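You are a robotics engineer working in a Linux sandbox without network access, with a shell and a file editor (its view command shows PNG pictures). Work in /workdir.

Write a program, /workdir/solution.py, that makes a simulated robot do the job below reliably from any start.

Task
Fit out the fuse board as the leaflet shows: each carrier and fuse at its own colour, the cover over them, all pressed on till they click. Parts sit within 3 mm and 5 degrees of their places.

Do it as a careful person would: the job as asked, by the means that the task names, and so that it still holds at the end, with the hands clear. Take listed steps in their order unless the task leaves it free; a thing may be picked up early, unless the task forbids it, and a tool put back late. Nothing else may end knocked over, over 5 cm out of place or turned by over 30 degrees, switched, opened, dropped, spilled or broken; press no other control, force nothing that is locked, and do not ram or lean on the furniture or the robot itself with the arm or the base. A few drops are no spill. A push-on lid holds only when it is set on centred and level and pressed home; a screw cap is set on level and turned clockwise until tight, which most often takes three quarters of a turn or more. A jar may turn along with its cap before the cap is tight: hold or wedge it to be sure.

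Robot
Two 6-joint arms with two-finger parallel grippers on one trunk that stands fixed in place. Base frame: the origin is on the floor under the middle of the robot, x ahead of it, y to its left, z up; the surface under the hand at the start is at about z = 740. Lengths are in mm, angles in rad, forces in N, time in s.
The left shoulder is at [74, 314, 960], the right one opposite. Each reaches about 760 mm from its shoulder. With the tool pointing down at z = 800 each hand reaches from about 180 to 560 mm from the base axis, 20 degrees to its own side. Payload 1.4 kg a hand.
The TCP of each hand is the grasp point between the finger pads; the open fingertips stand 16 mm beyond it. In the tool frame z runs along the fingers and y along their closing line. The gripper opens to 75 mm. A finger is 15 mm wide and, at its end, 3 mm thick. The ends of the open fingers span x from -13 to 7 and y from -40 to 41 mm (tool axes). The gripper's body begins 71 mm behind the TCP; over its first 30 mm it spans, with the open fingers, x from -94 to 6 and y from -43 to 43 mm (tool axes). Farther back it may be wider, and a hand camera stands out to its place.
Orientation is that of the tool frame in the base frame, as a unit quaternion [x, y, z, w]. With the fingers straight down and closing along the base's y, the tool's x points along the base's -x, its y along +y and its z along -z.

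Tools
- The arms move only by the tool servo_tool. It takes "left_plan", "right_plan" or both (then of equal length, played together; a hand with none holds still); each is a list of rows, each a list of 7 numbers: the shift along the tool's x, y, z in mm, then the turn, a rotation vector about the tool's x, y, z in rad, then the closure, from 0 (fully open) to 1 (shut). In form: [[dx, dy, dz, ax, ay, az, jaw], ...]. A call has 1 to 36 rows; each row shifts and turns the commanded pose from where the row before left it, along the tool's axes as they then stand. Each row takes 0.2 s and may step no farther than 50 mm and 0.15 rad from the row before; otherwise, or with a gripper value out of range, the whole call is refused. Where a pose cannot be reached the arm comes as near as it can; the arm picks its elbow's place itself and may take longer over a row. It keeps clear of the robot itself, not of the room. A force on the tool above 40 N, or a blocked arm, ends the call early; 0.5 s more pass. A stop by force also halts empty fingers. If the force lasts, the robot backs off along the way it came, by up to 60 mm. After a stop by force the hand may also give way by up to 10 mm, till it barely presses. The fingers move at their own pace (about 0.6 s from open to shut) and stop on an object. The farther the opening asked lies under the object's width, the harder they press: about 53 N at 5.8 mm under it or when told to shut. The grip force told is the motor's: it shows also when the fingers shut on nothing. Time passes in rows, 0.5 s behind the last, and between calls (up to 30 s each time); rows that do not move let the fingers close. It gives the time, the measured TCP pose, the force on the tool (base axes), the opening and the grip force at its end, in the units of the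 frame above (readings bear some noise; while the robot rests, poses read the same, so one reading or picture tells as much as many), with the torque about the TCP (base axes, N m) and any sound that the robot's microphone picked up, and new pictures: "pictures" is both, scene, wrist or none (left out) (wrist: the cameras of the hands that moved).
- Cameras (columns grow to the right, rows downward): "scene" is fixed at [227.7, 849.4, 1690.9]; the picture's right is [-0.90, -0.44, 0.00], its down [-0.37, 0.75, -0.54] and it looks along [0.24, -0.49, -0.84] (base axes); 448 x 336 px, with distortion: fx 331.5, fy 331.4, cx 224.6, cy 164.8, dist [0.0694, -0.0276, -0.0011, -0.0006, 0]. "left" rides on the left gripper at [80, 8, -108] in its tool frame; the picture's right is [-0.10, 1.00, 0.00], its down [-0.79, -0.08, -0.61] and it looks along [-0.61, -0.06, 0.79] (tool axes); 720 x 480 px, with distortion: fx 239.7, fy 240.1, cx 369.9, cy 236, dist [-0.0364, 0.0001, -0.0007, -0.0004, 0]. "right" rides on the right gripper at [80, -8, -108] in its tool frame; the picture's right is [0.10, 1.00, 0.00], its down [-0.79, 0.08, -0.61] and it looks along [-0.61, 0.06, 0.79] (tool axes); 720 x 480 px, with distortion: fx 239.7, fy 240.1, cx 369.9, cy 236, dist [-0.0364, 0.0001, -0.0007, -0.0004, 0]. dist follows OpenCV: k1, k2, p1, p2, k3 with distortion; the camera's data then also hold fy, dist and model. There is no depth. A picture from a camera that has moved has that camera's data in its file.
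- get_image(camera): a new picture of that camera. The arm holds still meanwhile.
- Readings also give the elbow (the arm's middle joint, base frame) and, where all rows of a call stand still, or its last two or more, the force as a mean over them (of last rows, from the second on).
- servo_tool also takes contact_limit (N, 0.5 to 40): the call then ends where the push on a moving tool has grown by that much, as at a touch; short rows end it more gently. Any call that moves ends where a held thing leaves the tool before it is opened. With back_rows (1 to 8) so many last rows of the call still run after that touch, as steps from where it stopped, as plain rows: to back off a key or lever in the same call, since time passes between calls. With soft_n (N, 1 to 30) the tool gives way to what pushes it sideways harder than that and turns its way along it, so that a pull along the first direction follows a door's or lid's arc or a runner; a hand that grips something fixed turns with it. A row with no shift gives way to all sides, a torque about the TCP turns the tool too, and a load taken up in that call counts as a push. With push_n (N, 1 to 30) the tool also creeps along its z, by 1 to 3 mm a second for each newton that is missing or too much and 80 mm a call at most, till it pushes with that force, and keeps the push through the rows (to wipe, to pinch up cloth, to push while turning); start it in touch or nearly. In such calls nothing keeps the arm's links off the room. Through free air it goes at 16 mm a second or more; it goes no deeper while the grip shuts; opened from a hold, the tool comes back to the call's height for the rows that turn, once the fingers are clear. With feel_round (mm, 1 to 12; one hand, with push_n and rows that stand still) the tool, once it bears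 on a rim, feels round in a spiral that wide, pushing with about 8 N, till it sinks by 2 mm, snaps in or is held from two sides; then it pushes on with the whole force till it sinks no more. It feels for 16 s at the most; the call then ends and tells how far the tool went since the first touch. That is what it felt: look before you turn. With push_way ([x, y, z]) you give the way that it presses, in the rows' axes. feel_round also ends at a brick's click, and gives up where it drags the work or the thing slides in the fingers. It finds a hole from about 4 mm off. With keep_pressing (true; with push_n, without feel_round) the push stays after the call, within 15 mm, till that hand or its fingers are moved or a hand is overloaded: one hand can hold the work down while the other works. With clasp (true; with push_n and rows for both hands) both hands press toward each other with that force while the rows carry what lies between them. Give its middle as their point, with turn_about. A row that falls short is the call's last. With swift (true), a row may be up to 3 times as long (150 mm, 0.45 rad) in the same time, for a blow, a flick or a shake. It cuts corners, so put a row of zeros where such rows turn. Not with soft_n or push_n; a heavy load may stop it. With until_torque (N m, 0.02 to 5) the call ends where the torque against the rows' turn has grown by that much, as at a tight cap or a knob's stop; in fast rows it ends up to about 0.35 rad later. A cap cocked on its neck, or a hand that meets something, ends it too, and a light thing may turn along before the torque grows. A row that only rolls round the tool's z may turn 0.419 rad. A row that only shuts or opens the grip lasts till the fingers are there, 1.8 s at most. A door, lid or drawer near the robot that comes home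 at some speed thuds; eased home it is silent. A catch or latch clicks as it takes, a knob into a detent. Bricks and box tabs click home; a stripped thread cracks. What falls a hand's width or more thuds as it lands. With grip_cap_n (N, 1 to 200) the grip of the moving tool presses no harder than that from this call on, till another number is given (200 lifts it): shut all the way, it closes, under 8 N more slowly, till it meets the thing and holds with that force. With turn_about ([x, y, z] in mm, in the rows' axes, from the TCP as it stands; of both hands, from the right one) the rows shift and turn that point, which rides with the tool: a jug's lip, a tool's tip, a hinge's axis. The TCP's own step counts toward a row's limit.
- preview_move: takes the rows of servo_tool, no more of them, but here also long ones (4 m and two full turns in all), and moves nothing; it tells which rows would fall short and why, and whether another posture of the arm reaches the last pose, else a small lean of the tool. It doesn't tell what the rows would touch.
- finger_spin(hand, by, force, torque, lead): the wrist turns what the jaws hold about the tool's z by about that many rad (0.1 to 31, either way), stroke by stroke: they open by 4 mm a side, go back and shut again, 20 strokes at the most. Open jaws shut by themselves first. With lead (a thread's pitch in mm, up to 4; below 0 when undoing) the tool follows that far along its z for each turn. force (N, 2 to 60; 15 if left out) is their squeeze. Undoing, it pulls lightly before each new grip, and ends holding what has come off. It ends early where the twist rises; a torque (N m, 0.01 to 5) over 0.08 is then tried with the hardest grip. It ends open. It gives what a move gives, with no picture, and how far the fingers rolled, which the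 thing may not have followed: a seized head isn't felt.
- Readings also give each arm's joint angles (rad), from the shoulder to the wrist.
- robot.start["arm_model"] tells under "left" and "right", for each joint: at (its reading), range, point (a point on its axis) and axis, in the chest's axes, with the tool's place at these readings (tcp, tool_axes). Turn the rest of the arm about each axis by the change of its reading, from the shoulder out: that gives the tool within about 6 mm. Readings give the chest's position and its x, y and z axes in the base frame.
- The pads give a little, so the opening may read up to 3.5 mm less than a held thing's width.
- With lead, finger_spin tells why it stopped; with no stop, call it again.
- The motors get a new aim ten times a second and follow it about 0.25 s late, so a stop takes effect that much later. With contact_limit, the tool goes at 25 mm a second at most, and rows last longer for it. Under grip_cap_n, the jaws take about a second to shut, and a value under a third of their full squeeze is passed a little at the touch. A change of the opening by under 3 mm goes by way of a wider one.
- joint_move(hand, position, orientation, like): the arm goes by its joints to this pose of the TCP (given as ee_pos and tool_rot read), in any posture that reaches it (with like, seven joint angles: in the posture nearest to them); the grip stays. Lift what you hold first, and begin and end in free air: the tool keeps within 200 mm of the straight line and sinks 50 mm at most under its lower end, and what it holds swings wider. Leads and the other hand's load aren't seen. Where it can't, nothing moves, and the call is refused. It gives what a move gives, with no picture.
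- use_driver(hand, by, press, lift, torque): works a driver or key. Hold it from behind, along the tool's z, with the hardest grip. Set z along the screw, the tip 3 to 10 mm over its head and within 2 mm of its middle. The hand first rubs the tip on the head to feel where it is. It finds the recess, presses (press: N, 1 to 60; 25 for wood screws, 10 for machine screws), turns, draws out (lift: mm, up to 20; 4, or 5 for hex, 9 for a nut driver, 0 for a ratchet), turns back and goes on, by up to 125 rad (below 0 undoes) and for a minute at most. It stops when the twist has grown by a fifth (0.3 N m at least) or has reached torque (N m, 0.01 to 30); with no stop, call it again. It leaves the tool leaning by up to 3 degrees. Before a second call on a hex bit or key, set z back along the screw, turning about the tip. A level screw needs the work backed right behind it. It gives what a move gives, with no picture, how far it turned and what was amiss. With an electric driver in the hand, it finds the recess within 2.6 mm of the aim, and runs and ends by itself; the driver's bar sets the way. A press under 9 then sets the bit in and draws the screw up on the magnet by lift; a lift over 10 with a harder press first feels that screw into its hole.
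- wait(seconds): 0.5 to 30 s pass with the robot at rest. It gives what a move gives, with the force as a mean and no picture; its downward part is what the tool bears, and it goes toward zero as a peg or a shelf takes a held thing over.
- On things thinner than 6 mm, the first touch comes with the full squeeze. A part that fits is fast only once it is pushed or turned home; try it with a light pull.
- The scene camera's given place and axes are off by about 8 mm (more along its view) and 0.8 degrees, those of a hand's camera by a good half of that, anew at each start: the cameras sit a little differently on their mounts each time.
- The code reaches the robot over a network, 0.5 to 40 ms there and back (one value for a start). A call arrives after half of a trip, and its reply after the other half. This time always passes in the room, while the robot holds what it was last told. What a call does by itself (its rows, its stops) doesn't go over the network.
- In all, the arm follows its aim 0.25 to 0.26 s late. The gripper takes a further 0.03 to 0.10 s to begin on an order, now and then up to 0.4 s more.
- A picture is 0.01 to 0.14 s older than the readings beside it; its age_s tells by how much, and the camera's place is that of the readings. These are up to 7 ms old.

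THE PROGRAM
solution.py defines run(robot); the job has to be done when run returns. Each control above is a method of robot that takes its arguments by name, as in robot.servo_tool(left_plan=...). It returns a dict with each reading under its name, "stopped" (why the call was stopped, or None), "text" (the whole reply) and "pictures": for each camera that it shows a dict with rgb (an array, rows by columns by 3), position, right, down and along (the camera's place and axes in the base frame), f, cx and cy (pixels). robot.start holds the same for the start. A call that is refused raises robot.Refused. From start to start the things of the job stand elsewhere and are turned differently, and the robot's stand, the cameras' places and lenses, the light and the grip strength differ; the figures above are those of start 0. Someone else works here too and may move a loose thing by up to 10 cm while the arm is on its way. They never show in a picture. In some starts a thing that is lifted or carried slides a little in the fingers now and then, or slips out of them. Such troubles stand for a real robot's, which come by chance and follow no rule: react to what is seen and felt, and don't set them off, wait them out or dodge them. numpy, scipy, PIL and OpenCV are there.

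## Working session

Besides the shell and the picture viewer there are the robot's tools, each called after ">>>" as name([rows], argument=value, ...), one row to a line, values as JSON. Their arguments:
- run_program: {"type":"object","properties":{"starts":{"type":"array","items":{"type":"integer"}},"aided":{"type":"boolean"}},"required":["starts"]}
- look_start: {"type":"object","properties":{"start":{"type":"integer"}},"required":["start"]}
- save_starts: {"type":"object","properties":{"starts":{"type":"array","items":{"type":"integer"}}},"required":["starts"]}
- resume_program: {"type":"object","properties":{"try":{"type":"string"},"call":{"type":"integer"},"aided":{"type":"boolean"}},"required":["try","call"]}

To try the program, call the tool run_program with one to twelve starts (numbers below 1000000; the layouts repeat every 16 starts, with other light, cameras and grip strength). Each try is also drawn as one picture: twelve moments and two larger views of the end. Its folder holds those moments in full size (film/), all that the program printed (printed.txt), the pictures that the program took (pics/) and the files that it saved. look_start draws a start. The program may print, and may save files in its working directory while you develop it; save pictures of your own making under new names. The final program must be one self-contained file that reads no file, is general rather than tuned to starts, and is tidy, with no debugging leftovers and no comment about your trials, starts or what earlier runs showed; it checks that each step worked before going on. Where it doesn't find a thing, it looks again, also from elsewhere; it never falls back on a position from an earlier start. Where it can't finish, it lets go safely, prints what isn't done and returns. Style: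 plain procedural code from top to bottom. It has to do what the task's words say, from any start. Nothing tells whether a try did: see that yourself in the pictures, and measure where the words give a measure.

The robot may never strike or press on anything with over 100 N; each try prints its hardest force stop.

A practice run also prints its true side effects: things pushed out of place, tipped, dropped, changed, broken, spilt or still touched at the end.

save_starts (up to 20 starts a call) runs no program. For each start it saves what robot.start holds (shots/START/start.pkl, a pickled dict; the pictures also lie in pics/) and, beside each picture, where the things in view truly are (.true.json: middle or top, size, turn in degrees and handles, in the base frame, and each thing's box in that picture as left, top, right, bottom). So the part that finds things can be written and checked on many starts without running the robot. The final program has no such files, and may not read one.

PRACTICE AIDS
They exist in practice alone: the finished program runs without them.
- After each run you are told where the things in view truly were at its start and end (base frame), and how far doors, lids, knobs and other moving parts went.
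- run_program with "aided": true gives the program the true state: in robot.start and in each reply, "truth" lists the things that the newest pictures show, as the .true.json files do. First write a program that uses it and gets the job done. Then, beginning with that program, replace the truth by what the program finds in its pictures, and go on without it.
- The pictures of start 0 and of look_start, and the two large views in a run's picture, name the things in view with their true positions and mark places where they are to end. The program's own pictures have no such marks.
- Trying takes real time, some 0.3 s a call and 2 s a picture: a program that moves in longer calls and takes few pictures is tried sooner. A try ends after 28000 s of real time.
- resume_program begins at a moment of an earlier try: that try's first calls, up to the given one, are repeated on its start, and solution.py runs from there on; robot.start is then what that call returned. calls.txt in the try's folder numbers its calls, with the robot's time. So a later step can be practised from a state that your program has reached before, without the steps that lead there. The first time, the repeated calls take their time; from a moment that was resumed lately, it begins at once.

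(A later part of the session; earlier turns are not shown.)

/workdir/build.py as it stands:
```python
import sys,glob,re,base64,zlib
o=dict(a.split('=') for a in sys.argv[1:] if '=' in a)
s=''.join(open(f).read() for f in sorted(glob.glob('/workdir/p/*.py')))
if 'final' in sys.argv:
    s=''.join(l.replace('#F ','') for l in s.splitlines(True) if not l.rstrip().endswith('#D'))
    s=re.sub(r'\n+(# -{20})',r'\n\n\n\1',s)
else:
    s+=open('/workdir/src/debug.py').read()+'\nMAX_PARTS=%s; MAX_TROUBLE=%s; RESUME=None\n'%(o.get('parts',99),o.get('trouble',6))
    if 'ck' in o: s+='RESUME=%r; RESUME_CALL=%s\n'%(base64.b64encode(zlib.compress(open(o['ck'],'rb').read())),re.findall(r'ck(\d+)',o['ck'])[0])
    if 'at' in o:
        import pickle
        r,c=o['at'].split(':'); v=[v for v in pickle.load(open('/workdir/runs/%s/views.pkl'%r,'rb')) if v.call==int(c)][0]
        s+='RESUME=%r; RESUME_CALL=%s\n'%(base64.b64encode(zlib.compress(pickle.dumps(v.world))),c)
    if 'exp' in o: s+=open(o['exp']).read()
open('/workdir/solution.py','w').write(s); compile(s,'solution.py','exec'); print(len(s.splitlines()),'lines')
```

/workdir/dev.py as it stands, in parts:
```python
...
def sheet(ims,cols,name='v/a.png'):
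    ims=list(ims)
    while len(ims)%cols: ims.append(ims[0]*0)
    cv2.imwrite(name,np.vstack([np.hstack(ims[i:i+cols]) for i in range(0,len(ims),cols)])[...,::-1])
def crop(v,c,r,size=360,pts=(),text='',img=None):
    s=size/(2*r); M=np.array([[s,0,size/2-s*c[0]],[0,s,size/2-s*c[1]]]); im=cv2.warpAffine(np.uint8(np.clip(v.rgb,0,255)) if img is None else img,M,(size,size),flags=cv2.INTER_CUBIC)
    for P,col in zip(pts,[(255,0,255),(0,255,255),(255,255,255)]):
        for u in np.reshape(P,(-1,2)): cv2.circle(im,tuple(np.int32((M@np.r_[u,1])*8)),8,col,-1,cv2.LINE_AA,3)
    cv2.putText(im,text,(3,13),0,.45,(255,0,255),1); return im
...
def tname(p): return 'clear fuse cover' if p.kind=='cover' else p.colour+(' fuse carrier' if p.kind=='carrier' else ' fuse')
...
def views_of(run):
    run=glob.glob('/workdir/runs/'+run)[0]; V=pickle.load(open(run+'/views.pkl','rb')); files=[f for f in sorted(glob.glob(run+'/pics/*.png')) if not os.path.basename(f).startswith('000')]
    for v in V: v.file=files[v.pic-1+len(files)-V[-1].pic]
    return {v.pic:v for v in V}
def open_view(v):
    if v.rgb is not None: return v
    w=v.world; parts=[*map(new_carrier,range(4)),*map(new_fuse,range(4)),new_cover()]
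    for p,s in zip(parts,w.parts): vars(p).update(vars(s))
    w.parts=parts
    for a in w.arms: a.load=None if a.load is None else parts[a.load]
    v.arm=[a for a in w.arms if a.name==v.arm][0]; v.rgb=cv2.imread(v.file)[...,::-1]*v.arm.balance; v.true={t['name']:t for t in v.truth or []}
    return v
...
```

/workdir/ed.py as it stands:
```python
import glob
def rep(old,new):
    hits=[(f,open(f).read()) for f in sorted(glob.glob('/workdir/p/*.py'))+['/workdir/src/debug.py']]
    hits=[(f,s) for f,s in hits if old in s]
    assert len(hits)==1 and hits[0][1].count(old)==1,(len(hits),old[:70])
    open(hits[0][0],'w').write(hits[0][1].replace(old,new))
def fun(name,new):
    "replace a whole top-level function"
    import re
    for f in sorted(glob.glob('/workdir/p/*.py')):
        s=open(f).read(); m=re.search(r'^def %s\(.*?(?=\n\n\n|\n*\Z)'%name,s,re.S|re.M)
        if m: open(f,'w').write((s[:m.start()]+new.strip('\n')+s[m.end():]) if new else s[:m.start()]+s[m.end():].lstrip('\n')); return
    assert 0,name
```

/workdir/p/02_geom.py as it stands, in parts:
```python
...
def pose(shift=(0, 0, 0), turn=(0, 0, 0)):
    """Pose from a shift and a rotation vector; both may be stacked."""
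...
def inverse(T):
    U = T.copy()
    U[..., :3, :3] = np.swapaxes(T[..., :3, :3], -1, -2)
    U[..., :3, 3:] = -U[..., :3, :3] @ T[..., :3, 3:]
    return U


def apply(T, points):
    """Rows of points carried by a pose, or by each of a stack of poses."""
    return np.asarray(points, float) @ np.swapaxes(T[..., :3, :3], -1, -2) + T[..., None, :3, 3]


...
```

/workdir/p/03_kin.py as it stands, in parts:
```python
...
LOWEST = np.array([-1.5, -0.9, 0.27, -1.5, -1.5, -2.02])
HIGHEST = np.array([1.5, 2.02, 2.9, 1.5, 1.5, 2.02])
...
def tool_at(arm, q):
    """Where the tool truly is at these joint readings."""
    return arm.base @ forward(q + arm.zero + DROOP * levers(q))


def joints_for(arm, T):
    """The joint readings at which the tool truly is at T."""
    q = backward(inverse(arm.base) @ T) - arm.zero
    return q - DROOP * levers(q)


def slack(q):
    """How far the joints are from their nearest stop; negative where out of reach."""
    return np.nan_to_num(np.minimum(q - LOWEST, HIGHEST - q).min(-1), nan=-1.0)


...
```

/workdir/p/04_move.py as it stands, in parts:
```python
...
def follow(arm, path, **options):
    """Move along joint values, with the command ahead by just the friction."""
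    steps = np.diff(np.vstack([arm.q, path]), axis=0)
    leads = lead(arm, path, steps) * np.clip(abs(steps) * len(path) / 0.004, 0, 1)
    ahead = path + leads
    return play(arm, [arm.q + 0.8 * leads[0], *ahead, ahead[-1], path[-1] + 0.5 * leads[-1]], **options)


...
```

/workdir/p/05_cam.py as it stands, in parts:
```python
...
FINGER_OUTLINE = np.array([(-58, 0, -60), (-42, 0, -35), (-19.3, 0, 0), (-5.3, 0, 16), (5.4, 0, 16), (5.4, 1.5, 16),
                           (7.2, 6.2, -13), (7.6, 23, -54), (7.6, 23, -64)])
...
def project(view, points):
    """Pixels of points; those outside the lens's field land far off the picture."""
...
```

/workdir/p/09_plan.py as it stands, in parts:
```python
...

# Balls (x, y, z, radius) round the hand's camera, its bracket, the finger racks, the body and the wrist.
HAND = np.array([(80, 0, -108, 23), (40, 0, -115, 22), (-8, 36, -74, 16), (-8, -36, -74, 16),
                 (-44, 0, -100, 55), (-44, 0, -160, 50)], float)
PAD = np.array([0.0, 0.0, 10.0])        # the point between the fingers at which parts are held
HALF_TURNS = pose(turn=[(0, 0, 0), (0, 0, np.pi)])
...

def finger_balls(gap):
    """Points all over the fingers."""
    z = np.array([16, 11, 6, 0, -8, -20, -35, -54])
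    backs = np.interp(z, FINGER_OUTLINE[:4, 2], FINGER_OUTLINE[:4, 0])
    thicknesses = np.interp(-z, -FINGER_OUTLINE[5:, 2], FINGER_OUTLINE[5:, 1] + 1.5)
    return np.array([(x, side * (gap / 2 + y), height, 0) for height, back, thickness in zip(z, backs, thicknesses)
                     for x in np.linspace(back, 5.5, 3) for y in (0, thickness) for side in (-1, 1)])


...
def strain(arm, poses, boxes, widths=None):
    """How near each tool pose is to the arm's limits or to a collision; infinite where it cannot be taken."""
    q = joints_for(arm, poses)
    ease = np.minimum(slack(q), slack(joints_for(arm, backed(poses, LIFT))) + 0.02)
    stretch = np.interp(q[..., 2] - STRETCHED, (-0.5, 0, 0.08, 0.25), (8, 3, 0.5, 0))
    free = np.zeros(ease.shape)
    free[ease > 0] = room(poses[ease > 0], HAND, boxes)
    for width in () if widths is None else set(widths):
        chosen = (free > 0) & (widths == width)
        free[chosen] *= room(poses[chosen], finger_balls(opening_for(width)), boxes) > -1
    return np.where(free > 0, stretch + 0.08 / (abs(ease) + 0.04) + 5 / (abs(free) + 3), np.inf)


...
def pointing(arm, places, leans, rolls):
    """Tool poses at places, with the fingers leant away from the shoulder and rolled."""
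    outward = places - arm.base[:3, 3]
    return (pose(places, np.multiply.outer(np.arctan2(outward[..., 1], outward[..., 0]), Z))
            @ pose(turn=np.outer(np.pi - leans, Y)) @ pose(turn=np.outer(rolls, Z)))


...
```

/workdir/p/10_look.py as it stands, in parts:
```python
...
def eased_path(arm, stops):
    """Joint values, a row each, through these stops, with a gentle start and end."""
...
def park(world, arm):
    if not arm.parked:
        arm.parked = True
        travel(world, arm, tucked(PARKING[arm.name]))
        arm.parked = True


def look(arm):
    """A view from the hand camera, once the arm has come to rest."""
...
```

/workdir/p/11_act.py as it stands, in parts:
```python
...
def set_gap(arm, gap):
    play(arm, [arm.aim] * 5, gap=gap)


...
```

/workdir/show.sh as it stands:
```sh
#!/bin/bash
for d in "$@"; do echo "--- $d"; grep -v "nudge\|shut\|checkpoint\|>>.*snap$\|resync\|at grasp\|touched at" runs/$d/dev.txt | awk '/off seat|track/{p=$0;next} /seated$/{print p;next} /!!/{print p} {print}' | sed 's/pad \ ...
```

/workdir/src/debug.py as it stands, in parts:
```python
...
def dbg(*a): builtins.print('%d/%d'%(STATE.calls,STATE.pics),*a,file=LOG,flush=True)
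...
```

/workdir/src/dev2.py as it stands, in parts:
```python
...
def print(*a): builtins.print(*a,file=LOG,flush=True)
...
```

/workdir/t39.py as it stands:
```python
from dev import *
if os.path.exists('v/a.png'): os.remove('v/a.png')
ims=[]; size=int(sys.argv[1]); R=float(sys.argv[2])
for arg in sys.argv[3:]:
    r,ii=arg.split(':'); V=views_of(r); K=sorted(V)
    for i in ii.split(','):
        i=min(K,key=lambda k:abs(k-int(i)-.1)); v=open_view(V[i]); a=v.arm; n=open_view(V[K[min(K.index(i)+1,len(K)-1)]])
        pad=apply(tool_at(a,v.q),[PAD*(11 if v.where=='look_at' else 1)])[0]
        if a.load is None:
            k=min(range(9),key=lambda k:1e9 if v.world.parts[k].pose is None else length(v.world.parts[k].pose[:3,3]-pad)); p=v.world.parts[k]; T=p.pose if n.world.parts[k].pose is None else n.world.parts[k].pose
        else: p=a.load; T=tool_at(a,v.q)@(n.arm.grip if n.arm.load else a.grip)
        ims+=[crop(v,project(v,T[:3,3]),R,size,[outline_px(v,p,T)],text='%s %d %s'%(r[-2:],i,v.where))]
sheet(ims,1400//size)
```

```bash
cd /workdir; python3 - <<'EOF'
from ed import *
rep('else set(widths):','else np.unique(widths):')
EOF
W=165 bash show.sh 037_start3 037_start5 037_start9 037_start10 037_start11 037_start13 | grep -v "^ \|Trace\|TypeE\|^$\|end real\|push F"
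```

```text
--- 037_start3
40/19 == green carrier [465.1 433.6 29. ] tilt 0 score [0.77, 0.77] left lean 54 width 26 x 0 cost 2.4 
65/26 grip share 0.90 change [-0.9 -0.8 0. -0.1 0. 0.1]
69/28 SLIDE [0. 0.] 0.50 0.50
71/29 SLIDE [0. 0.] 0.48 0.48
76/30 SLIDE [0. 0.] 0.43 0.43
78/31 SLIDE [0. 0.] 0.44 0.44
82/33 SLIDE [0. 0.] 0.44 0.44
82/33 landed [ 0.3 0.1 -0. ] 
83/33 >> servo_tool stopped in row 4 (left hand): the arm was blocked; the commanded pose is now the measured one 
84/33 press F 17.4 gap 25.3 ['stops so far: 1']
86/34 SLIDE [0.5 2.9] 0.24 0.41
82/33 off seat [ 0.2 -0.1 14. 0.3 -0.1 -0.1] true [-2.3 0.1 14.3] yaw 1 tilt 2 b0.85
86/34 !! green carrier the board is no longer where it was 
--- 037_start5
42/21 == green carrier [523.7 483.6 29. ] tilt 0 score [0.8, 0.8] left lean 18 width 26 x 0 cost 0.6 
55/25 grip share 0.88 change [-0.9 -0.4 0. -0. -0. 0.1]
70/31 landed [ 0.2 0.1 -8. ] 
72/32 off seat [ 0.2 -0.6 0.3 1.4 0.3 -0.3] true [-0.3 -0.1 0.3] yaw 1 tilt 2 b0.98
80/34 == yellow carrier [453.1 643.7 13. ] tilt 90 score [0.61, 0.61] left lean 42 width 26 x -24 cost 9.8 [-0.2 -0. 0.5] 
107/39 track 0.79 [-3. 0.5 -0.6 0. 0.6 -0. ]
120/39 !! yellow carrier the fingers did not close on it squarely 
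145/49 == yellow carrier [492.4 660.2 10. ] tilt 80 score [0.6, 0.57] left lean -48 width 12 x 23 cost 10.2 [-0.2 0. -0.2] [440. 330. 21.] TUMBLED
171/53 track 0.62 [-2.3 0.2 -0.5 -0. -0.6 -0.1]
184/53 !! yellow carrier the fingers did not close on it squarely 
210/64 == yellow carrier [520.7 659.9 13. ] tilt 90 score [0.57, 0.57] left lean 8 width 29 x 0 cost 1.2 ('PINCH', array([ 0. , 3. , 0.6, -0. ])) 
223/67 grip share 0.14 change [-0.5 0. -0.2 0. 0.1 -0. ]
--- 037_start9
41/20 == green carrier [494.8 467.8 29. ] tilt 0 score [0.72, 0.72] left lean 6 width 26 x 0 cost 0.5 
48/23 grip share 0.97 change [-0.1 -0.1 0. -0. -0. 0. ]
60/29 landed [-0.5 0.4 -4.3] 
62/29 press F 24.5 gap 25.2 snap 
64/30 off seat [-0.2 -0. 1. -0.3 1.1 -0. ] true [-0.4 0.6 0.3] yaw 0 tilt 1 b0.86
72/32 == yellow carrier [445.8 601.7 10. ] tilt 84 score [0.6, 0.57] left lean -42 width 68 x 0 cost 4.7 [370. 540. 21.] TUMBLED
87/36 grip share 0.94 change [-0. 0.3 -2.5 0. -0.1 -0.2]
101/39 == yellow carrier [387.7 525.8 13. ] tilt 90 score [0.64, 0.64] left lean 60 width 68 x 0 cost 4.6 
128/44 track 0.70 [-0. -0. 0.4 0. -0.1 0. ]
141/44 !! yellow carrier the fingers did not close on it squarely 
165/53 == yellow carrier [387. 524.6 10. ] tilt 99 score [0.69, 0.64] left lean 48 width 68 x 0 cost 8.6 [-0.4 -0. -0. ] [370. 575. 21.] TUMBLED
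183/56 track 0.32 [ 1.2 0.1 0.4 -0. -0.5 0.1]
183/56 !! yellow carrier it is no longer where it was 
208/66 == yellow carrier [385.7 525.6 13. ] tilt 91 score [0.66, 0.66] left lean 0 width 29 x -0 cost 0.2 ('PINCH', array([ 0. , 0. , 0. , -0.4])) 
219/69 grip share 0.17 change [-0.4 -0. -1.3 -0. -0.1 0. ]
--- 037_start10
39/18 == green carrier [430.5 492.8 21. ] tilt 0 score [0.8, 0.8] left lean 0 width 26 x 0 cost 0.5 
41/19 track 0.00 [0. 0. 0.]
41/19 !! green carrier it is no longer where it was 
67/30 == green carrier [452.5 580.8 13. ] tilt 90 score [0.7, 0.7] left lean -42 width 68 x 0 cost 5.2 [475. 575. 21.] 
92/35 grip share 0.60 change [-0.1 0. -2.1 0. 0. 0. ]
106/38 == green carrier [496.5 562.9 13. ] tilt 90 score [0.71, 0.71] left lean 60 width 12 x 23 cost 12.0 [-0.4 -0. 0.2] [475. 575. 21.] 
111/40 track 0.38 [ 1.1 -0. -1.9 -0. 0.6 -0. ]
111/40 !! green carrier it is no longer where it was 
136/50 == green carrier [493.8 561.8 13. ] tilt 90 score [0.68, 0.68] left lean 54 width 12 x 23 cost 11.6 [-0.4 -0. 0.2] [475. 575. 21.] 
153/56 grip share 0.57 change [-0.2 0.6 1.4 0. 0.1 -0.1]
166/59 == green carrier [470.6 575.5 14. ] tilt 50 score [0.68, 0.68] left lean 60 width 68 x 0 cost 4.2 
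183/64 grip share 0.57 change [ 0. 0.3 0.4 -0. 0. -0. ]
187/66 SLIDE [0. 0.] 0.16 0.16
178/63 track 0.76 [ 0.2 -0.6 0.7 0. -0.1 -0.1]
187/66 !! green carrier it has shifted between the fingers 
--- 037_start11
43/22 == green carrier [493.1 518.1 29. ] tilt 0 score [0.74, 0.74] left lean 12 width 26 x 0 cost 0.6 
53/26 grip share 0.97 change [-1.1 -0.3 0. -0. 0. 0.1]
65/32 landed [1.2 0. 1.7] 
81/39 landed [ 0.2 -0.2 -7.7] 
83/40 off seat [ 0.6 -0. 0.6 -0.5 1.1 -0.3] true [-0.5 0.1 0.3] yaw 0 tilt 1 b0.96
91/42 == yellow carrier [583.8 675. 10. ] tilt 81 score [0.55, 0.54] left lean -36 width 12 x 23 cost 9.8 [0. 0. 0.2] [405. 610. 21.] TUMBLED
93/43 track 0.21 [-0.3 -4. 22.8 0.1 1.8 0.3]
93/43 !! yellow carrier it is no longer where it was 
119/54 == yellow carrier [544.9 737.1 10. ] tilt 94 score [0.61, 0.61] left lean 5 width 29 x -0 cost 2.3 ('PINCH', array([ 0. , 9. , 0.6, -1.9])) TUMBLED
127/57 grip share 0.20 change [ 1. 0.1 0.1 0. 0. -0. ]
--- 037_start13
40/19 == green carrier [477.8 401.5 29. ] tilt 0 score [0.78, 0.78] left lean 42 width 68 x 0 cost 3.0 
49/24 track 0.34 [-0.2 -0.1 -0. -0. -0. 0.2]
49/24 !! green carrier it is no longer where it was 
74/34 == green carrier [478.5 400.3 29. ] tilt 0 score [0.75, 0.75] left lean 42 width 68 x 0 cost 3.0 
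80/36 track 0.36 [-0.1 -9.5 -0.7 0. -0.1 1.4]
80/36 !! green carrier it is no longer where it was 
104/45 == green carrier [478.8 400.1 29. ] tilt 0 score [0.78, 0.78] left lean 9 width 29 x -0 cost 0.3 ('PINCH', array([0. , 0. , 0.2, 0.2])) 
119/49 grip share 0.88 change [-0.3 0.1 0. 0. 0. -0. ]
```

```bash
cd /workdir && python3 t39.py 280 90 037_start9:33,35,36,37,42,44,56 037_start13:20,22,24,35,36 037_start3:22,26,28,33,34 037_start10:35,64,66; sed -n '/^72\/32/,/^141/p' runs/037_start9/dev.txt | cut -c1-170 | tr -s ' ' | head -60
```

```text
72/32 == yellow carrier [445.8 601.7 10. ] tilt 84 score [0.6, 0.57] left lean -42 width 68 x 0 cost 4.7 [370. 540. 21.] TUMBLED
74/33 track 0.63 [ 0.2 0.9 -6. -0.1 -2.9 -0.4]
76/33 nudge [ 0. 0. 0. -3.2 6.9 0. ] [ 1. -1.3 1. -1.2 1.2 -2.1] [ 0. 0. 0. -15.9 14. 0. ]
77/33 nudge [ 0. -0. 0. -4.2 8. 0. ] [ 1.3 -0.5 0.5 -0.9 2.2 0.1] [ 0. 0. 0. -16.9 15.5 0. ]
78/33 nudge [ 0. 0. 0. -4.6 9.6 0. ] [ 0.1 -0.8 0.9 -10.2 2.2 -0.1] [ 0. 0. 0. -18.4 17. 0. ]
79/33 nudge [ 0. -0. 0. 3.9 7.8 0. ] [ 0.4 0.7 -0.2 -0.3 6.7 0.1] [ 0. 0. 0. 16.9 18.5 0. ]
80/33 nudge [0. 0. 0. 4.3 2.5 0. ] [ 0.4 0.1 -0.6 1.5 -0.2 0.1] [ 0. 0. 0. 18.4 19. 0. ]
81/33 nudge [ 0. -0. 0. 3.6 3.7 0. ] [-0.4 -0.1 0.1 0.1 3.2 -0. ] [ 0. 0. 0. 19.8 20.4 0. ]
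82/34 track 0.79 [-0.6 -0.3 1.1 -0.1 -1.3 -0.5]
83/34 nudge [ 0. -0. 0. 11.6 0. 33.2] [ 1.4 -1.1 1.4 10.9 0.3 32. ] [ 0. 0. 0. 21.3 0. 14.5]
84/35 track 0.72 [-0.3 0. 0.2 -0.1 -0.3 -0.2]
85/35 at grasp [ 0.9 -0.9 -0.2 0.2 0.2 -0.2] pad [447.2 601.8 9.9] F [-4.8, -4.9, 2.8] gap 74.8 
86/35 shut pad [447.3 601.9 10. ] F [-2.3, -2.7, 1.6] gap 67.9 
87/36 grip share 0.94 change [-0. 0.3 -2.5 0. -0.1 -0.2]
101/39 == yellow carrier [387.7 525.8 13. ] tilt 90 score [0.64, 0.64] left lean 60 width 68 x 0 cost 4.6 seat roll 0 
104/41 track 0.58 [-0.2 -0. 0.1 -0. -1.8 0. ]
106/41 nudge [ 0. 24.8 0. -16.9 0. 0. ] [ 1.5 0.8 -2.5 4. 0.4 -0.1] [ 0. 30.7 0. -15.6 0. 0. ]
107/41 nudge [ 0. 24.7 -0. -18.9 2.4 0. ] [ 0.6 -0.9 1. -1.4 1.6 -0. ] [ 0. 32.2 0. -17.1 20.6 0. ]
108/41 nudge [ 0. 24.6 0. -18.7 2.3 0. ] [-0.2 1. -1.2 1.2 0.2 0.1] [ 0. 33.7 0. -18.6 21. 0. ]
109/41 nudge [ 0. 24.4 0. -18.7 1.6 0. ] [ 1.3 0.2 0.1 -0. 0.3 0.9] [ 0. 35.2 0. -20.1 22. 0. ]
110/41 nudge [ 0. 23.3 -0. -19. 4.7 0. ] [-0.2 1.2 -2. 1.5 0.9 1.9] [ 0. 36.7 0. -21.6 22. 0. ]
111/41 nudge [ 0. 23.3 0. -18.2 3.6 0. ] [ 0. 0.2 -0. -0.2 0. 0. ] [ 0. 38.2 0. -23.1 22. 0. ]
112/42 track 0.68 [ 0.4 -0. -0.5 0. 2.2 -0. ]
113/42 nudge [ 0. 26.1 -0. -25.1 -8. -45.6] [ 0.4 7.8 -13.6 17.9 0.1 -22. ] [ 0. 39.2 0. -23.5 -14. -14. ]
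114/42 nudge [ 0. 24.8 0. -26.9 -3. 0. ] [ -1.5 7.1 -11.6 10.3 0.6 6.8] [ 0. 39.2 0. -23.6 -15.5 0. ]
115/42 nudge [ 0. 26.6 0. -29.7 -12.2 -34.8] [ 1.1 6.8 -11.7 14.5 -1.4 -9. ] [ 0. 39.3 0. -23.7 -17. -15.5]
116/42 nudge [ 0. 24.6 -0. -29.9 -3.5 0. ] [ 0.6 6.3 -11.4 10.4 -1.8 2.1] [ 0. 39.3 0. -23.7 -18.5 0. ]
117/42 nudge [ 0. 24.4 0. -31.2 0. -13.3] [ 0. 2.9 -4.8 4.7 -1.8 -2. ] [ 0. 39.4 0. -23.8 0. -17. ]
118/42 nudge [ 0. 24.6 -0. -32.3 0. -16.9] [ -0. 5.8 -11. 10.9 -0.2 -7.1] [ 0. 39.4 0. -23.8 0. -18.5]
119/42 nudge [ 0. 25.1 0. -31.8 0. 0. ] [ 0.4 0.3 -0.6 1.1 -0.2 2.2] [ 0. 39.4 0. -23.9 0. 0. ]
120/43 track 0.70 [ 0.5 -0. -0.9 0. 0.2 -0. ]
121/43 nudge [ 0. 26.5 0. -32.1 -4.5 0. ] [-0.9 4.8 -8. 7.1 -3.1 -2. ] [ 0. 39.4 0. -23.9 -19.3 0. ]
122/43 nudge [ 0. 26.9 0. -32. -4.2 0. ] [-0.2 -0.2 -1. -0.9 -0.1 0.2] [ 0. 39.5 0. -23.9 -20.1 0. ]
123/43 nudge [ 0. 27.8 0. -30.1 -4.6 0. ] [-1.3 2.9 -4.7 4.8 -1.9 -0.1] [ 0. 39.5 0. -23.9 -21.6 0. ]
124/43 nudge [ 0. 28.5 -0. -30.1 -6.1 0. ] [ -0.8 8. -14. 15.6 -4.9 -4.1] [ 0. 39.5 0. -23.9 -22. 0. ]
125/43 nudge [ 0. 29.2 0. -33.1 -3.9 0. ] [ 0.1 2.9 -5.6 2.7 -2. 0.2] [ 0. 39.6 0. -24. -22. 0. ]
126/43 nudge [ 0. 29.4 0. -30.7 -1.8 0. ] [-1.4 4.9 -8.6 8.3 -2.3 0.2] [ 0. 39.6 0. -24. -22. 0. ]
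127/43 nudge [ 0. 31.8 0. -35.2 -8.8 -33.4] [ -0. 7.2 -12.9 13.1 -4.8 -7.2] [ 0. 39.6 0. -24. -21.7 -20. ]
128/44 track 0.70 [-0. -0. 0.4 0. -0.1 0. ]
129/44 nudge [ 0. 30.8 0. -35.7 0. -15. ] [ -0.1 7.2 -12.7 12.2 -1.9 -1.1] [ 0. 39.7 0. -24.1 0. -21.5]
130/44 nudge [ 0. 31.3 0. -37.1 0. -19.2] [-1.1 4. -8.2 9.1 -2.2 -5.8] [ 0. 39.8 0. -24.2 0. -22. ]
131/44 nudge [ 0. 32.6 0. -36.6 0. 0. ] [ 0.4 0.9 -0.5 0.3 -1.4 2. ] [ 0. 39.8 0. -24.2 0. 0. ]
132/44 nudge [ 0. 32.4 0. -39.2 0. -21.5] [-0.5 0.3 -1. 0.9 0.4 -2.2] [ 0. 39.8 0. -24.2 0. -22. ]
133/44 nudge [ 0. 32.6 0. -38.4 0. -14.7] [-1.6 1.4 -2.4 1.9 0. 0. ] [ 0. 39.8 0. -24.2 0. -22. ]
134/44 nudge [ 0. 33.3 -0. -35.7 -2.6 0. ] [-0.1 1.1 -2.7 2.5 0.1 0.2] [ 0. 39.8 0. -24.2 -22. 0. ]
135/44 nudge [ 0. 33.8 0. -35.7 -2.8 0. ] [-1.2 5.4 -8.9 7.9 -2. -0.1] [ 0. 39.8 0. -24.2 -22. 0. ]
137/44 nudge [ 4.8 53.5 0. -47.4 15.7 0. ] [ 1.3 13. -22.9 22.4 2.5 -3. ] [ 9. 39.4 0. -23.6 22. 0. ]
138/44 nudge [ 0. 56.6 0. -48.1 4.2 0. ] [-2.1 4.9 -7.7 6.3 -5.1 -1.9] [ 0. 39.5 0. -23.8 22. 0. ]
139/44 nudge [ 5.1 54.2 0. -48.5 16.2 0. ] [ 0.6 3.7 -8.1 8.2 0.8 -3.2] [ 10.5 39.6 0. -23.8 22. 0. ]
140/44 nudge [ 0. 58.6 0. -48.3 3.6 0. ] [-1.2 2.8 -5.3 6.7 -2.7 -0. ] [ 0. 39.6 0. -23.8 22. 0. ]
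140/44 at grasp [ 13.9 1.2 -23.9 1.3 0.9 1.6] pad [390. 526.4 40.7] F [-4.7, -3.4, 9.1] gap 74.7 
141/44 shut pad [390.4 527.1 35.4] F [-4.8, -1.2, 6.0] gap 0.0 
```

View /workdir/v/a.png

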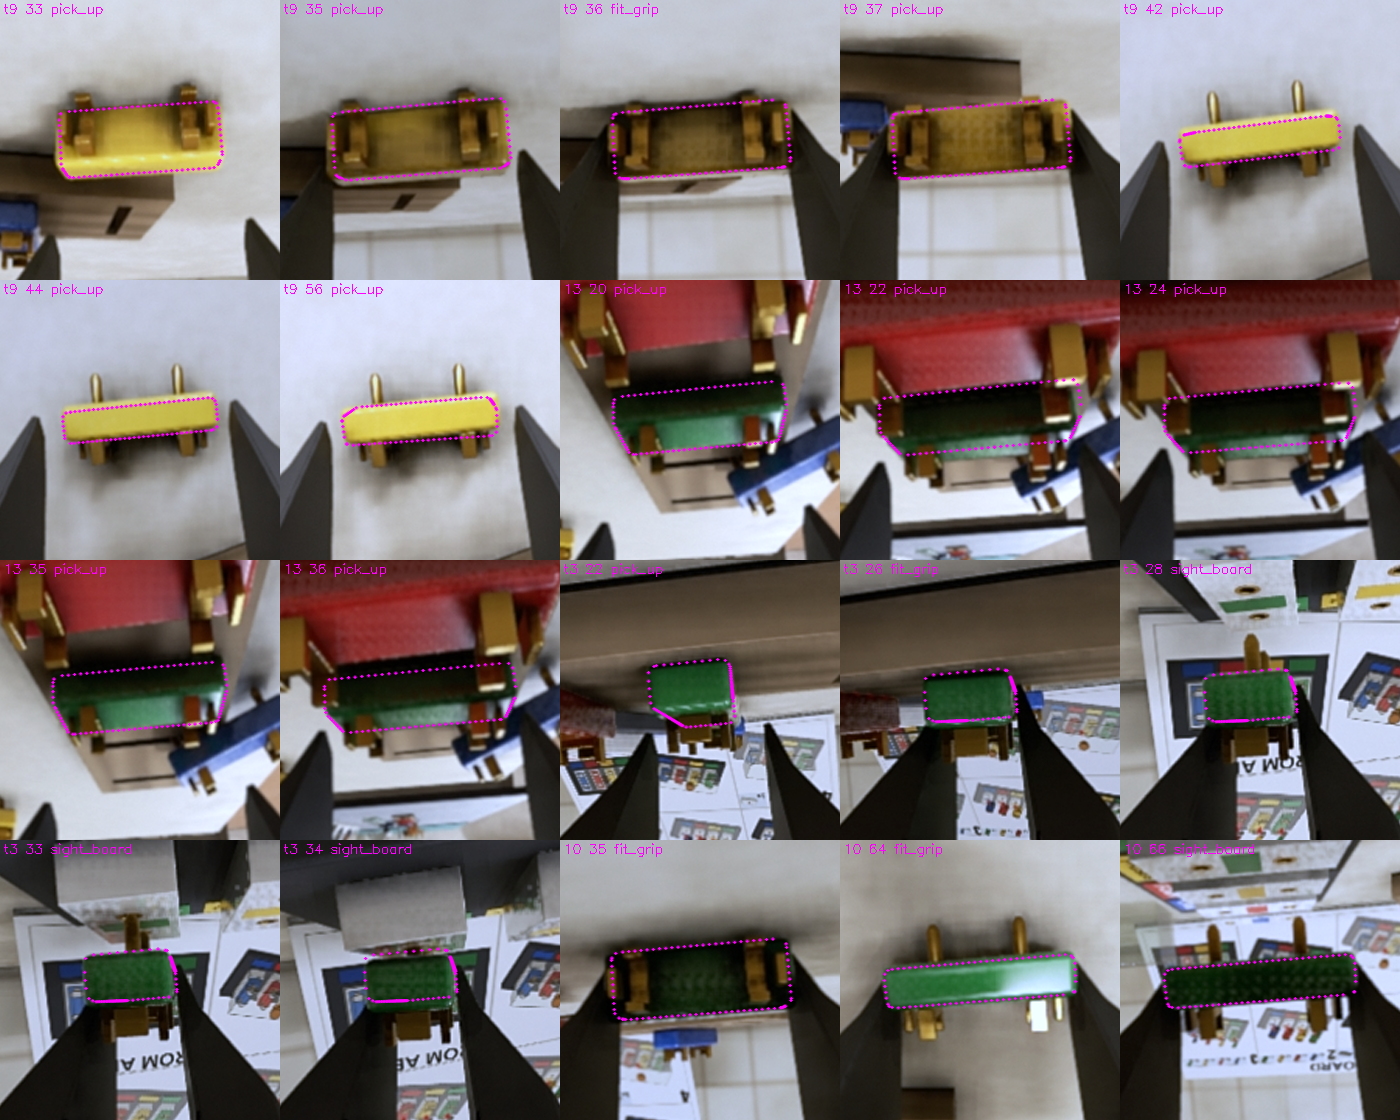

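```bash
cd /workdir && ls runs/037_start9/film; sed -n '100p;141p' runs/037_start9/calls.txt | cut -c1-100; python3 - <<'EOF'
from dev import *
V=views_of('037_start9'); v=open_view(V[44]); T=tool_at(v.arm,v.q); print(v.q,T)
for p in v.world.parts[:4]: print(p.name,p.pose[:3,3],apply(inverse(T),apply(p.pose,[[20,0,20],[-20,0,20]])).round())
print([(h.pose[:3,3],h.half) for h in v.world.holders])
V=views_of('037_start5')
for i in (39,53):
    v=open_view(V[i]); T=tool_at(v.arm,v.q); print(v.q,T[2])
EOF
grep "at grasp" runs/037_start{5,3,10,13}/dev.txt | tr -s ' '
```

```text
00_0s.png
01_29s.png
02_53s.png
03_78s.png
04_116s.png
05_137s.png
06_175s.png
07_212s.png
08_280s.png
09_348s.png
10_417s.png
11_511s.png
100 253.8 s servo_tool
141 311.8 s servo_tool
[ 0.33  1.17  1.    1.4  -0.42  0.89] [[ -0.68   0.56  -0.47 393.6 ]
 [  0.49   0.83   0.28 522.69]
 [  0.55  -0.04  -0.84  52.96]
 [  0.     0.     0.     1.  ]]
green carrier [332.14 146.71  43.7 ] [[-119. -342.  -76.]
 [-152. -349.  -97.]]
yellow carrier [387.14 527.14  13.  ] [[-31.  22.  26.]
 [-33. -18.  27.]]
red carrier [479.18 409.95  29.  ] [[-100.  -51.  -58.]
 [-131.  -39.  -79.]]
blue carrier [515.13 527.4   29.  ] [[-67.  66. -42.]
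 [-98.  79. -63.]]
[(array([367.86, -77.  ,   7.  ]), array([100. ,  37.5,   7. ])), (array([505.33, 496.07,  11.  ]), array([115. ,  42.5,  11. ]))]
[ 1.08  1.19  1.26  0.34  1.13 -0.62] [ 0.2  -0.91 -0.37 43.95]
[0.76 1.05 1.07 0.86 0.42 1.83] [-0.35  0.3  -0.89 39.19]
runs/037_start5/dev.txt:53/24 at grasp [-0.9 0.4 -0.7 -0.1 0.1 0. ] pad [524.9 484.7 33.3] F [2.7, 1.0, 1.8] gap 43.9 
runs/037_start5/dev.txt:119/39 at grasp [-0.3 -4.3 -2.3 -0.9 -0.9 1.2] pad [453.4 643.8 31.1] F [1.8, 7.9, -1.7] gap 43.7 
runs/037_start5/dev.txt:183/53 at grasp [ -4. 7.3 -16.6 -1.8 -1.2 -0.3] pad [487. 659.5 29.1] F [-4.0, -3.4, 4.9] gap 29.3 
runs/037_start5/dev.txt:221/66 at grasp [-4.1 1. -0.6 0. -1.1 -0.1] pad [522. 664.7 19. ] F [2.6, 3.1, 0.1] gap 47.1 
runs/037_start3/dev.txt:63/25 at grasp [ 0.2 -0.7 0.4 -0.4 0.4 0.4] pad [469.3 427.4 30.9] F [0.8, -0.2, -1.9] gap 44.1 
runs/037_start10/dev.txt:90/34 at grasp [-0.8 -0.2 -0.8 0.4 -0.3 0.7] pad [458.7 581.6 13.1] F [-2.4, -1.6, -1.0] gap 75.0 
runs/037_start10/dev.txt:151/55 at grasp [-0.3 -0.1 -0.1 0. 0.2 -0. ] pad [497.7 535.9 13.5] F [6.5, 0.6, 1.7] gap 30.0 
runs/037_start10/dev.txt:181/63 at grasp [-0.2 0.8 0. -0.4 0.2 0.2] pad [474. 577.6 15.6] F [5.6, 2.9, -0.9] gap 75.0 
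runs/037_start13/dev.txt:117/48 at grasp [ 0.4 0.5 0.1 0.4 -0.1 -0.2] pad [478.4 401.2 28.8] F [-0.2, 0.0, -0.6] gap 46.7 
```

View /workdir/runs/037_start9/film.png

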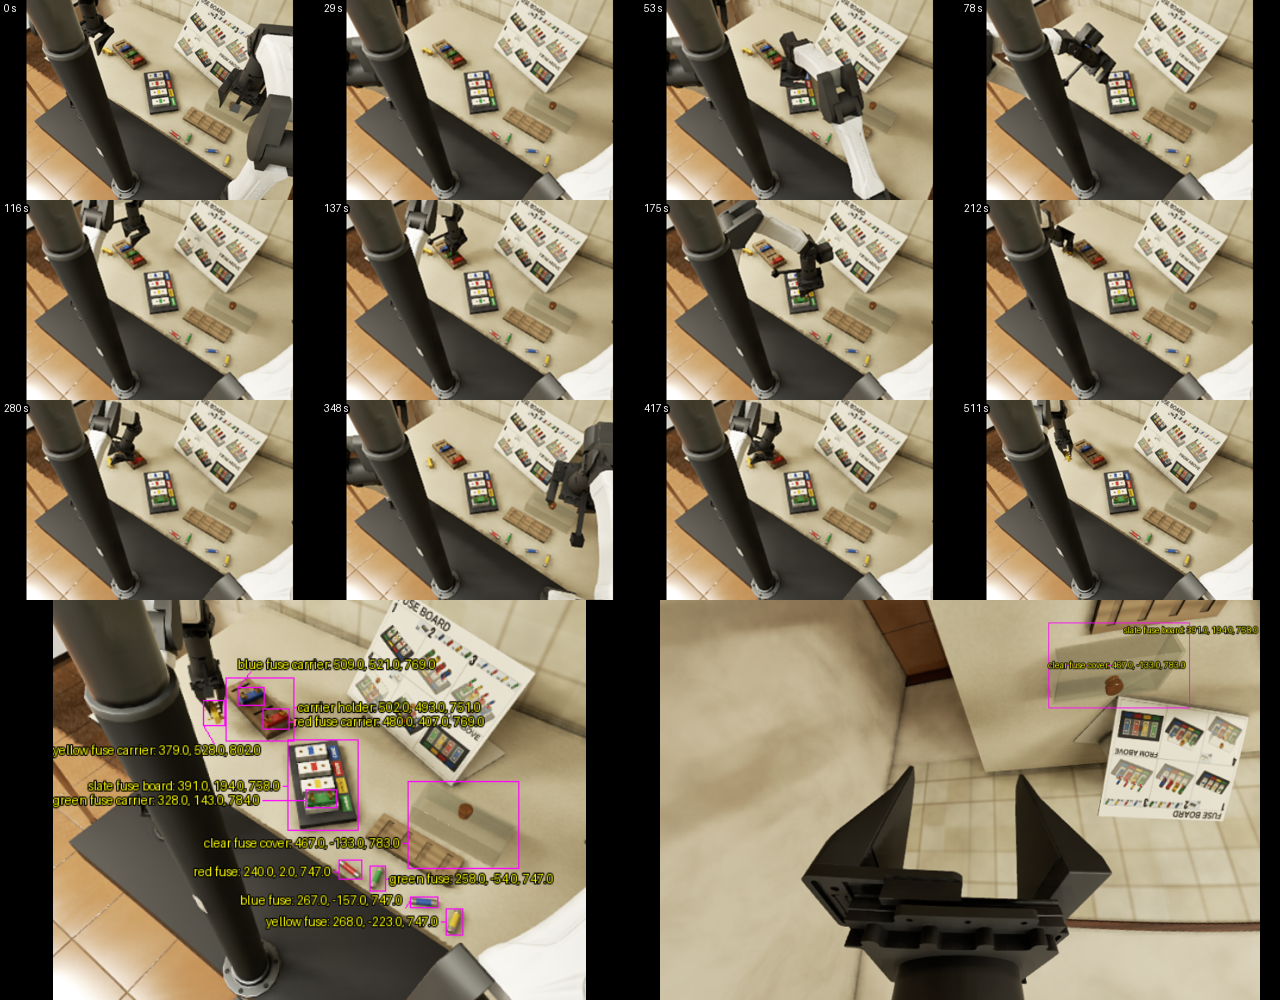

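```bash
cd /workdir && ls runs/037_start9/*.pkl; cat > src/x_hand.py <<'EOF'

def fit_out(world,part):
    L,R=world.arms
    park(world,L); park(world,R)
    place=np.array([420.,-90,110])
    def go(a,q,gap=None): follow(a,eased_path(a,np.array([a.q,q])),gap=gap)
    h=np.arctan2(*(place-L.base[:3,3])[1::-1])
    def rq(roll): return joints_for(R,pose(place,Z*(h+roll))@pose(turn=Y*np.pi))
    go(R,rq(np.pi/2),75)
    T=pointing(L,place+[0,0,70],np.array([1.0]),np.array([0.]))[0]; T=pose(-110*np.array([np.cos(h),np.sin(h),0]))@T
    q=joints_for(L,T); dbg(q,slack(q)); go(L,np.clip(q,LOWEST,HIGHEST),75)
    for roll,gap in ((np.pi/2,75),(np.pi/2,0),(0,75),(0,30),(0,0),(np.pi*.95,75)):
        dbg(rq(roll)); go(R,np.clip(rq(roll),LOWEST,HIGHEST),gap); set_gap(R,gap); look(L)
    raise KeyboardInterrupt
EOF
python3 build.py ck=$(ls runs/037_start9/ck*.pkl | head -1) exp=src/x_hand.py
```

```text
runs/037_start9/ck37.pkl
runs/037_start9/ck68.pkl
runs/037_start9/views.pkl
1648 lines
```

>>> resume_program(try="037_start9", call=37)

```text
start 9: the program ran to its end; ended at 150 s after 26 calls; force stops 0; side effects: none; picture: runs/038_start9/film.png
truly, at the start (base frame, mm): slate fuse board middle [391.0, 194.0, 758.0], turned 46.0 degrees; green fuse carrier middle [493.0, 464.0, 769.0], turned -107.0 degrees; green fuse middle [258.0, -54.0, 747.0], turned -79.0 degrees; yellow fuse carrier middle [445.0, 599.0, 753.0], turned -176.0 degrees; yellow fuse middle [268.0, -223.0, 747.0], turned 98.0 degrees; red fuse carrier middle [476.0, 406.0, 769.0], turned -107.0 degrees; red fuse middle [240.0, 2.0, 747.0], turned 175.0 degrees; blue fuse carrier middle [510.0, 521.0, 769.0], turned -107.0 degrees; blue fuse middle [267.0, -157.0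, 747.0], turned -149.0 degrees; clear fuse cover middle [467.0, -133.0, 783.0], turned -90.0 degrees; fuse holder middle [365.0, -80.0, 747.0], turned -90.0 degrees; carrier holder middle [502.0, 492.0, 751.0], turned -107.0 degrees
truly, at the end (base frame, mm): slate fuse board middle [391.0, 194.0, 758.0], turned 46.0 degrees; green fuse carrier middle [493.0, 464.0, 769.0], turned -107.0 degrees; green fuse middle [258.0, -54.0, 747.0], turned -79.0 degrees; yellow fuse carrier middle [445.0, 599.0, 753.0], turned -176.0 degrees; yellow fuse middle [268.0, -223.0, 747.0], turned 98.0 degrees; red fuse carrier middle [476.0, 406.0, 769.0], turned -107.0 degrees; red fuse middle [240.0, 2.0, 747.0], turned 175.0 degrees; blue fuse carrier middle [510.0, 521.0, 769.0], turned -107.0 degrees; blue fuse middle [267.0, -157.0, 747.0], turned -149.0 degrees; clear fuse cover middle [467.0, -133.0, 783.0], turned -90.0 degrees; fuse holder middle [365.0, -80.0, 747.0], turned -90.0 degrees; leaflet middle [728.0, 101.0, 873.0], turned -109.0 degrees
```

```bash
cd /workdir && cat runs/038_start9/dev.txt | tail -12; cat > t63.py <<'EOF'
from dev import *
V=views_of('038_start9'); ims=[]
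for i,v in V.items():
    v=open_view(v); R=v.world.arms[1]; T=tool_at(R,R.q); img=np.uint8(np.clip(255*(v.rgb/255)**.55,0,255))
    G=np.array([(x,0,z) for x in range(-100,101,20) for z in range(-200,21,20)]) if abs(T[:3,0]@v.camera[:3,0])>.7 else np.array([(0,y,z) for y in range(-80,81,20) for z in range(-200,21,20)])
    ims.append(crop(v,project(v,apply(T,[[-10,0,-80]])[0]),150,460,[project(v,apply(T,finger_balls(R.gap)[:,:3])),project(v,apply(T,G))],img=img))
sheet(ims,3)
EOF
python3 t63.py
```

```text
37/0 #### checkpoint green carrier real 51 cpu 0
39/0 [-0.8  0.1  2.3 -0.2  0.   0. ] 0.5711150082330536
40/0 [ 0.6  0.8  1.2  1.1  0.  -0.2]
44/2 [ 0.6  0.8  1.2  1.1  0.  -0.2]
47/3 [0.4 0.7 1.4 1.  0.  1.2]
51/5 [0.4 0.7 1.4 1.  0.  1.2]
54/6 [0.4 0.7 1.4 1.  0.  1.2]
58/8 [ 0.6  0.6  1.5  1.   0.  -1.5]
63/10 end real 98 cpu 1
```

View /workdir/v/a.png

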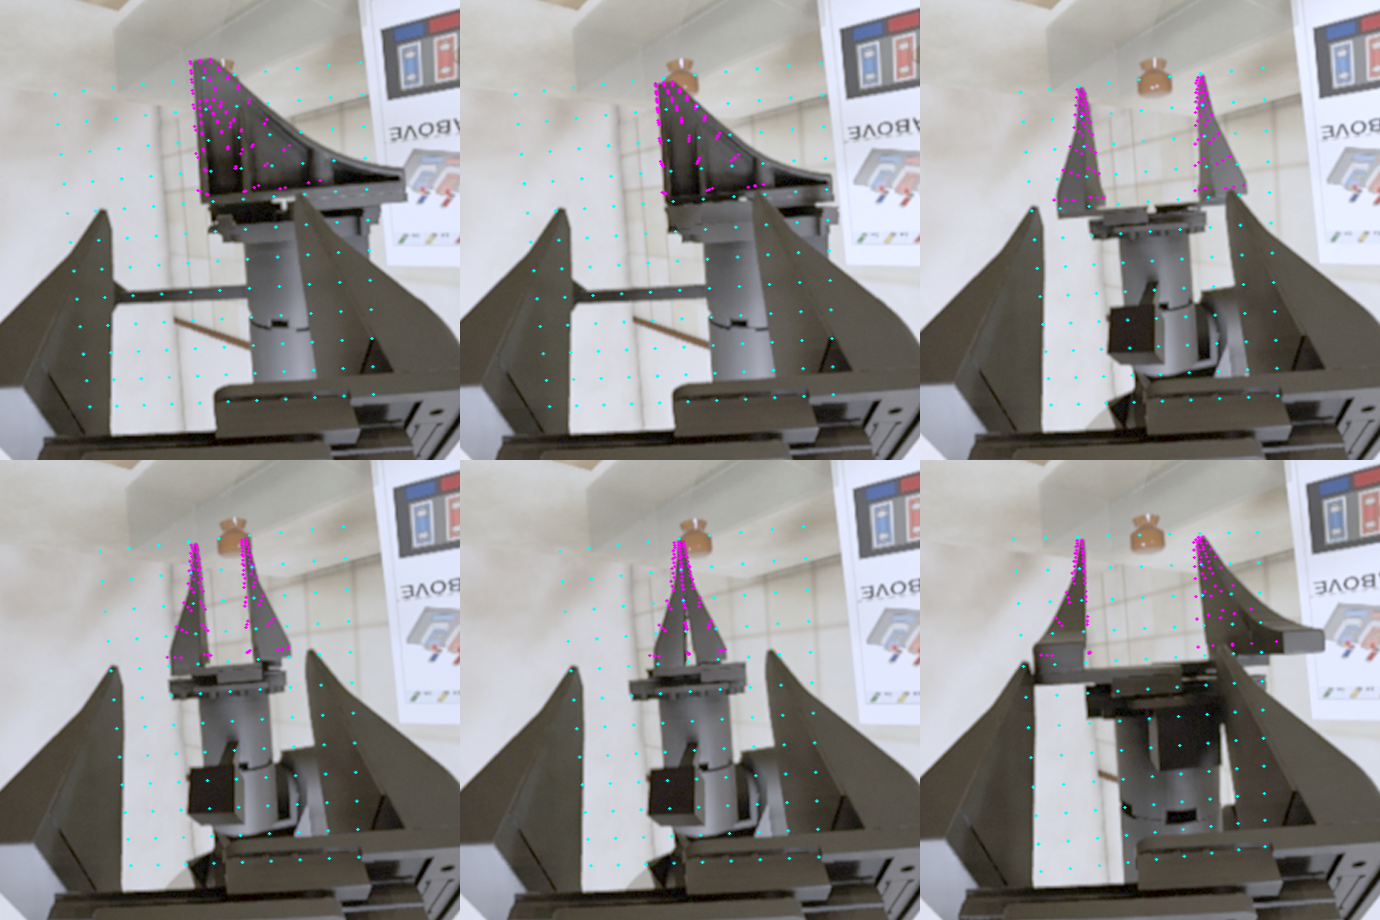

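```bash
cd /workdir && cat > e8.py <<'EOF'
from ed import *
rep('''# Balls (x, y, z, radius) round the hand's camera, its bracket, the finger racks, the body and the wrist.
HAND = np.array([(80, 0, -108, 23), (40, 0, -115, 22), (-8, 36, -74, 16), (-8, -36, -74, 16),
                 (-44, 0, -100, 55), (-44, 0, -160, 50)], float)
''','''# Balls (x, y, z, radius) round the hand's camera, its bracket, the motor, the wrist and the finger rails.
HAND = np.array([(86, 0, -116, 23), (55, 0, -117, 12), (25, 0, -117, 12), (-44, 0, -105, 40), (-44, 0, -160, 55),
                 *((x, y, -76, 16) for x in (-6, -32, -57, -83) for y in (-33, -11, 11, 33))], float)
''')
fun('finger_balls','''def finger_balls(gap):
    """Points all over the fingers."""
    z = np.array([16, 11, 6, 0, -8, -18, -30, -41, -52, -63])
    backs = np.interp(-z, (-16, 0, 52), (-5.3, -21, -95))
    thicknesses = np.interp(-z, -FINGER_OUTLINE[5:, 2], FINGER_OUTLINE[5:, 1] + 1.5)
    return np.array([(x, side * (gap / 2 + y), height, 0) for height, back, thickness in zip(z, backs, thicknesses)
                     for x in np.linspace(back, 5.5, 3 - int(back / 25)) for y in (0, thickness) for side in (-1, 1)])
''')
EOF
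python3 e8.py; python3 - <<'EOF'
from dev import *
for r,ks in (('037_start9',(33,34,35,36,37)),('037_start10',(31,32,33,34,35,36,56,57,64,65,66)),('036_start2',(43,44,45,58,59,60))):
    V=views_of(r)
    for i in ks:
        if i not in V: continue
        v=open_view(V[i]); a=v.arm; p=[p for p in v.world.parts if not p.seated][0]; T=tool_at(a,v.q)@a.grip if a.load else p.pose; t=v.true[tname(p)]
        print(r,i,v.call,v.where,v.q,'est tilt %.1f z %.1f'%(np.degrees(np.arccos(T[2,2])),T[2,3]),t['tilt'],t['centre'][2]-740)
EOF
```

```text
037_start9 33 74 pick_up [0.79 0.67 1.74 0.21 0.5  0.66] est tilt 83.7 z 10.0 90 13.0
037_start9 34 82 pick_up [0.79 0.77 1.72 0.14 0.54 0.7 ] est tilt 83.7 z 10.2 90 13.0
037_start9 35 84 pick_up [0.79 0.77 1.72 0.15 0.54 0.73] est tilt 83.7 z 10.0 90 13.0
037_start9 36 87 fit_grip [0.79 0.81 1.72 0.12 0.54 0.74] est tilt 83.7 z 10.2 90 13.0
037_start9 37 89 pick_up [0.79 0.7  1.68 0.29 0.54 0.74] est tilt 82.9 z 56.2 89 58.0
037_start10 31 69 pick_up [0.8  0.62 1.86 0.07 0.62 0.76] est tilt 89.6 z 13.0 90 13.0
037_start10 32 74 pick_up [ 0.8   0.71  1.87 -0.04  0.62  0.76] est tilt 89.6 z 13.2 90 13.0
037_start10 33 80 pick_up [ 0.8   0.73  1.87 -0.07  0.65  0.75] est tilt 89.5 z 11.4 90 13.0
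037_start10 34 85 pick_up [ 0.8   0.73  1.87 -0.08  0.65  0.75] est tilt 89.5 z 11.6 90 13.0
037_start10 35 92 fit_grip [ 0.79  0.77  1.85 -0.06  0.63  0.77] est tilt 89.4 z 11.9 90 13.0
037_start10 36 94 pick_up [0.79 0.65 1.82 0.11 0.63 0.77] est tilt 88.7 z 58.8 89 59.0
037_start10 56 153 fit_grip [ 0.33  1.26  0.78  1.08 -0.33  0.77] est tilt 67.7 z 12.9 92 20.0
037_start10 57 155 pick_up [ 0.31  1.13  0.84  1.16 -0.33  0.76] est tilt 67.8 z 61.5 92 68.0
037_start10 64 183 fit_grip [0.59 1.08 1.03 0.84 0.02 0.15] est tilt 49.6 z 13.9 50 14.0
037_start10 65 185 pick_up [0.59 1.02 0.94 0.98 0.02 0.15] est tilt 49.5 z 63.6 50 63.0
037_start10 66 187 sight_board [ 0.01  0.19  2.74 -0.84  0.11  0.07] est tilt 0.8 z 81.4 1 80.0
036_start2 43 115 fit_grip [ 0.62  0.77  2.06  0.23  0.7  -1.61] est tilt 89.6 z 13.2 90 13.0
036_start2 44 117 pick_up [ 0.62  0.61  2.06  0.39  0.7  -1.62] est tilt 89.6 z 63.2 90 63.0
036_start2 45 120 sight_board [-0.03  1.08  0.89  1.09  0.83  1.52] est tilt 0.8 z 78.0 2 75.0
036_start2 58 161 fit_grip [ 0.52  0.87  1.84  0.41  0.7  -1.56] est tilt 89.6 z 13.3 90 13.0
036_start2 59 163 pick_up [ 0.52  0.72  1.84  0.55  0.7  -1.56] est tilt 89.6 z 63.2 90 63.0
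036_start2 60 166 sight_board [-0.03  1.08  0.89  1.09  0.84  1.51] est tilt 0.8 z 77.4 2 74.0
```

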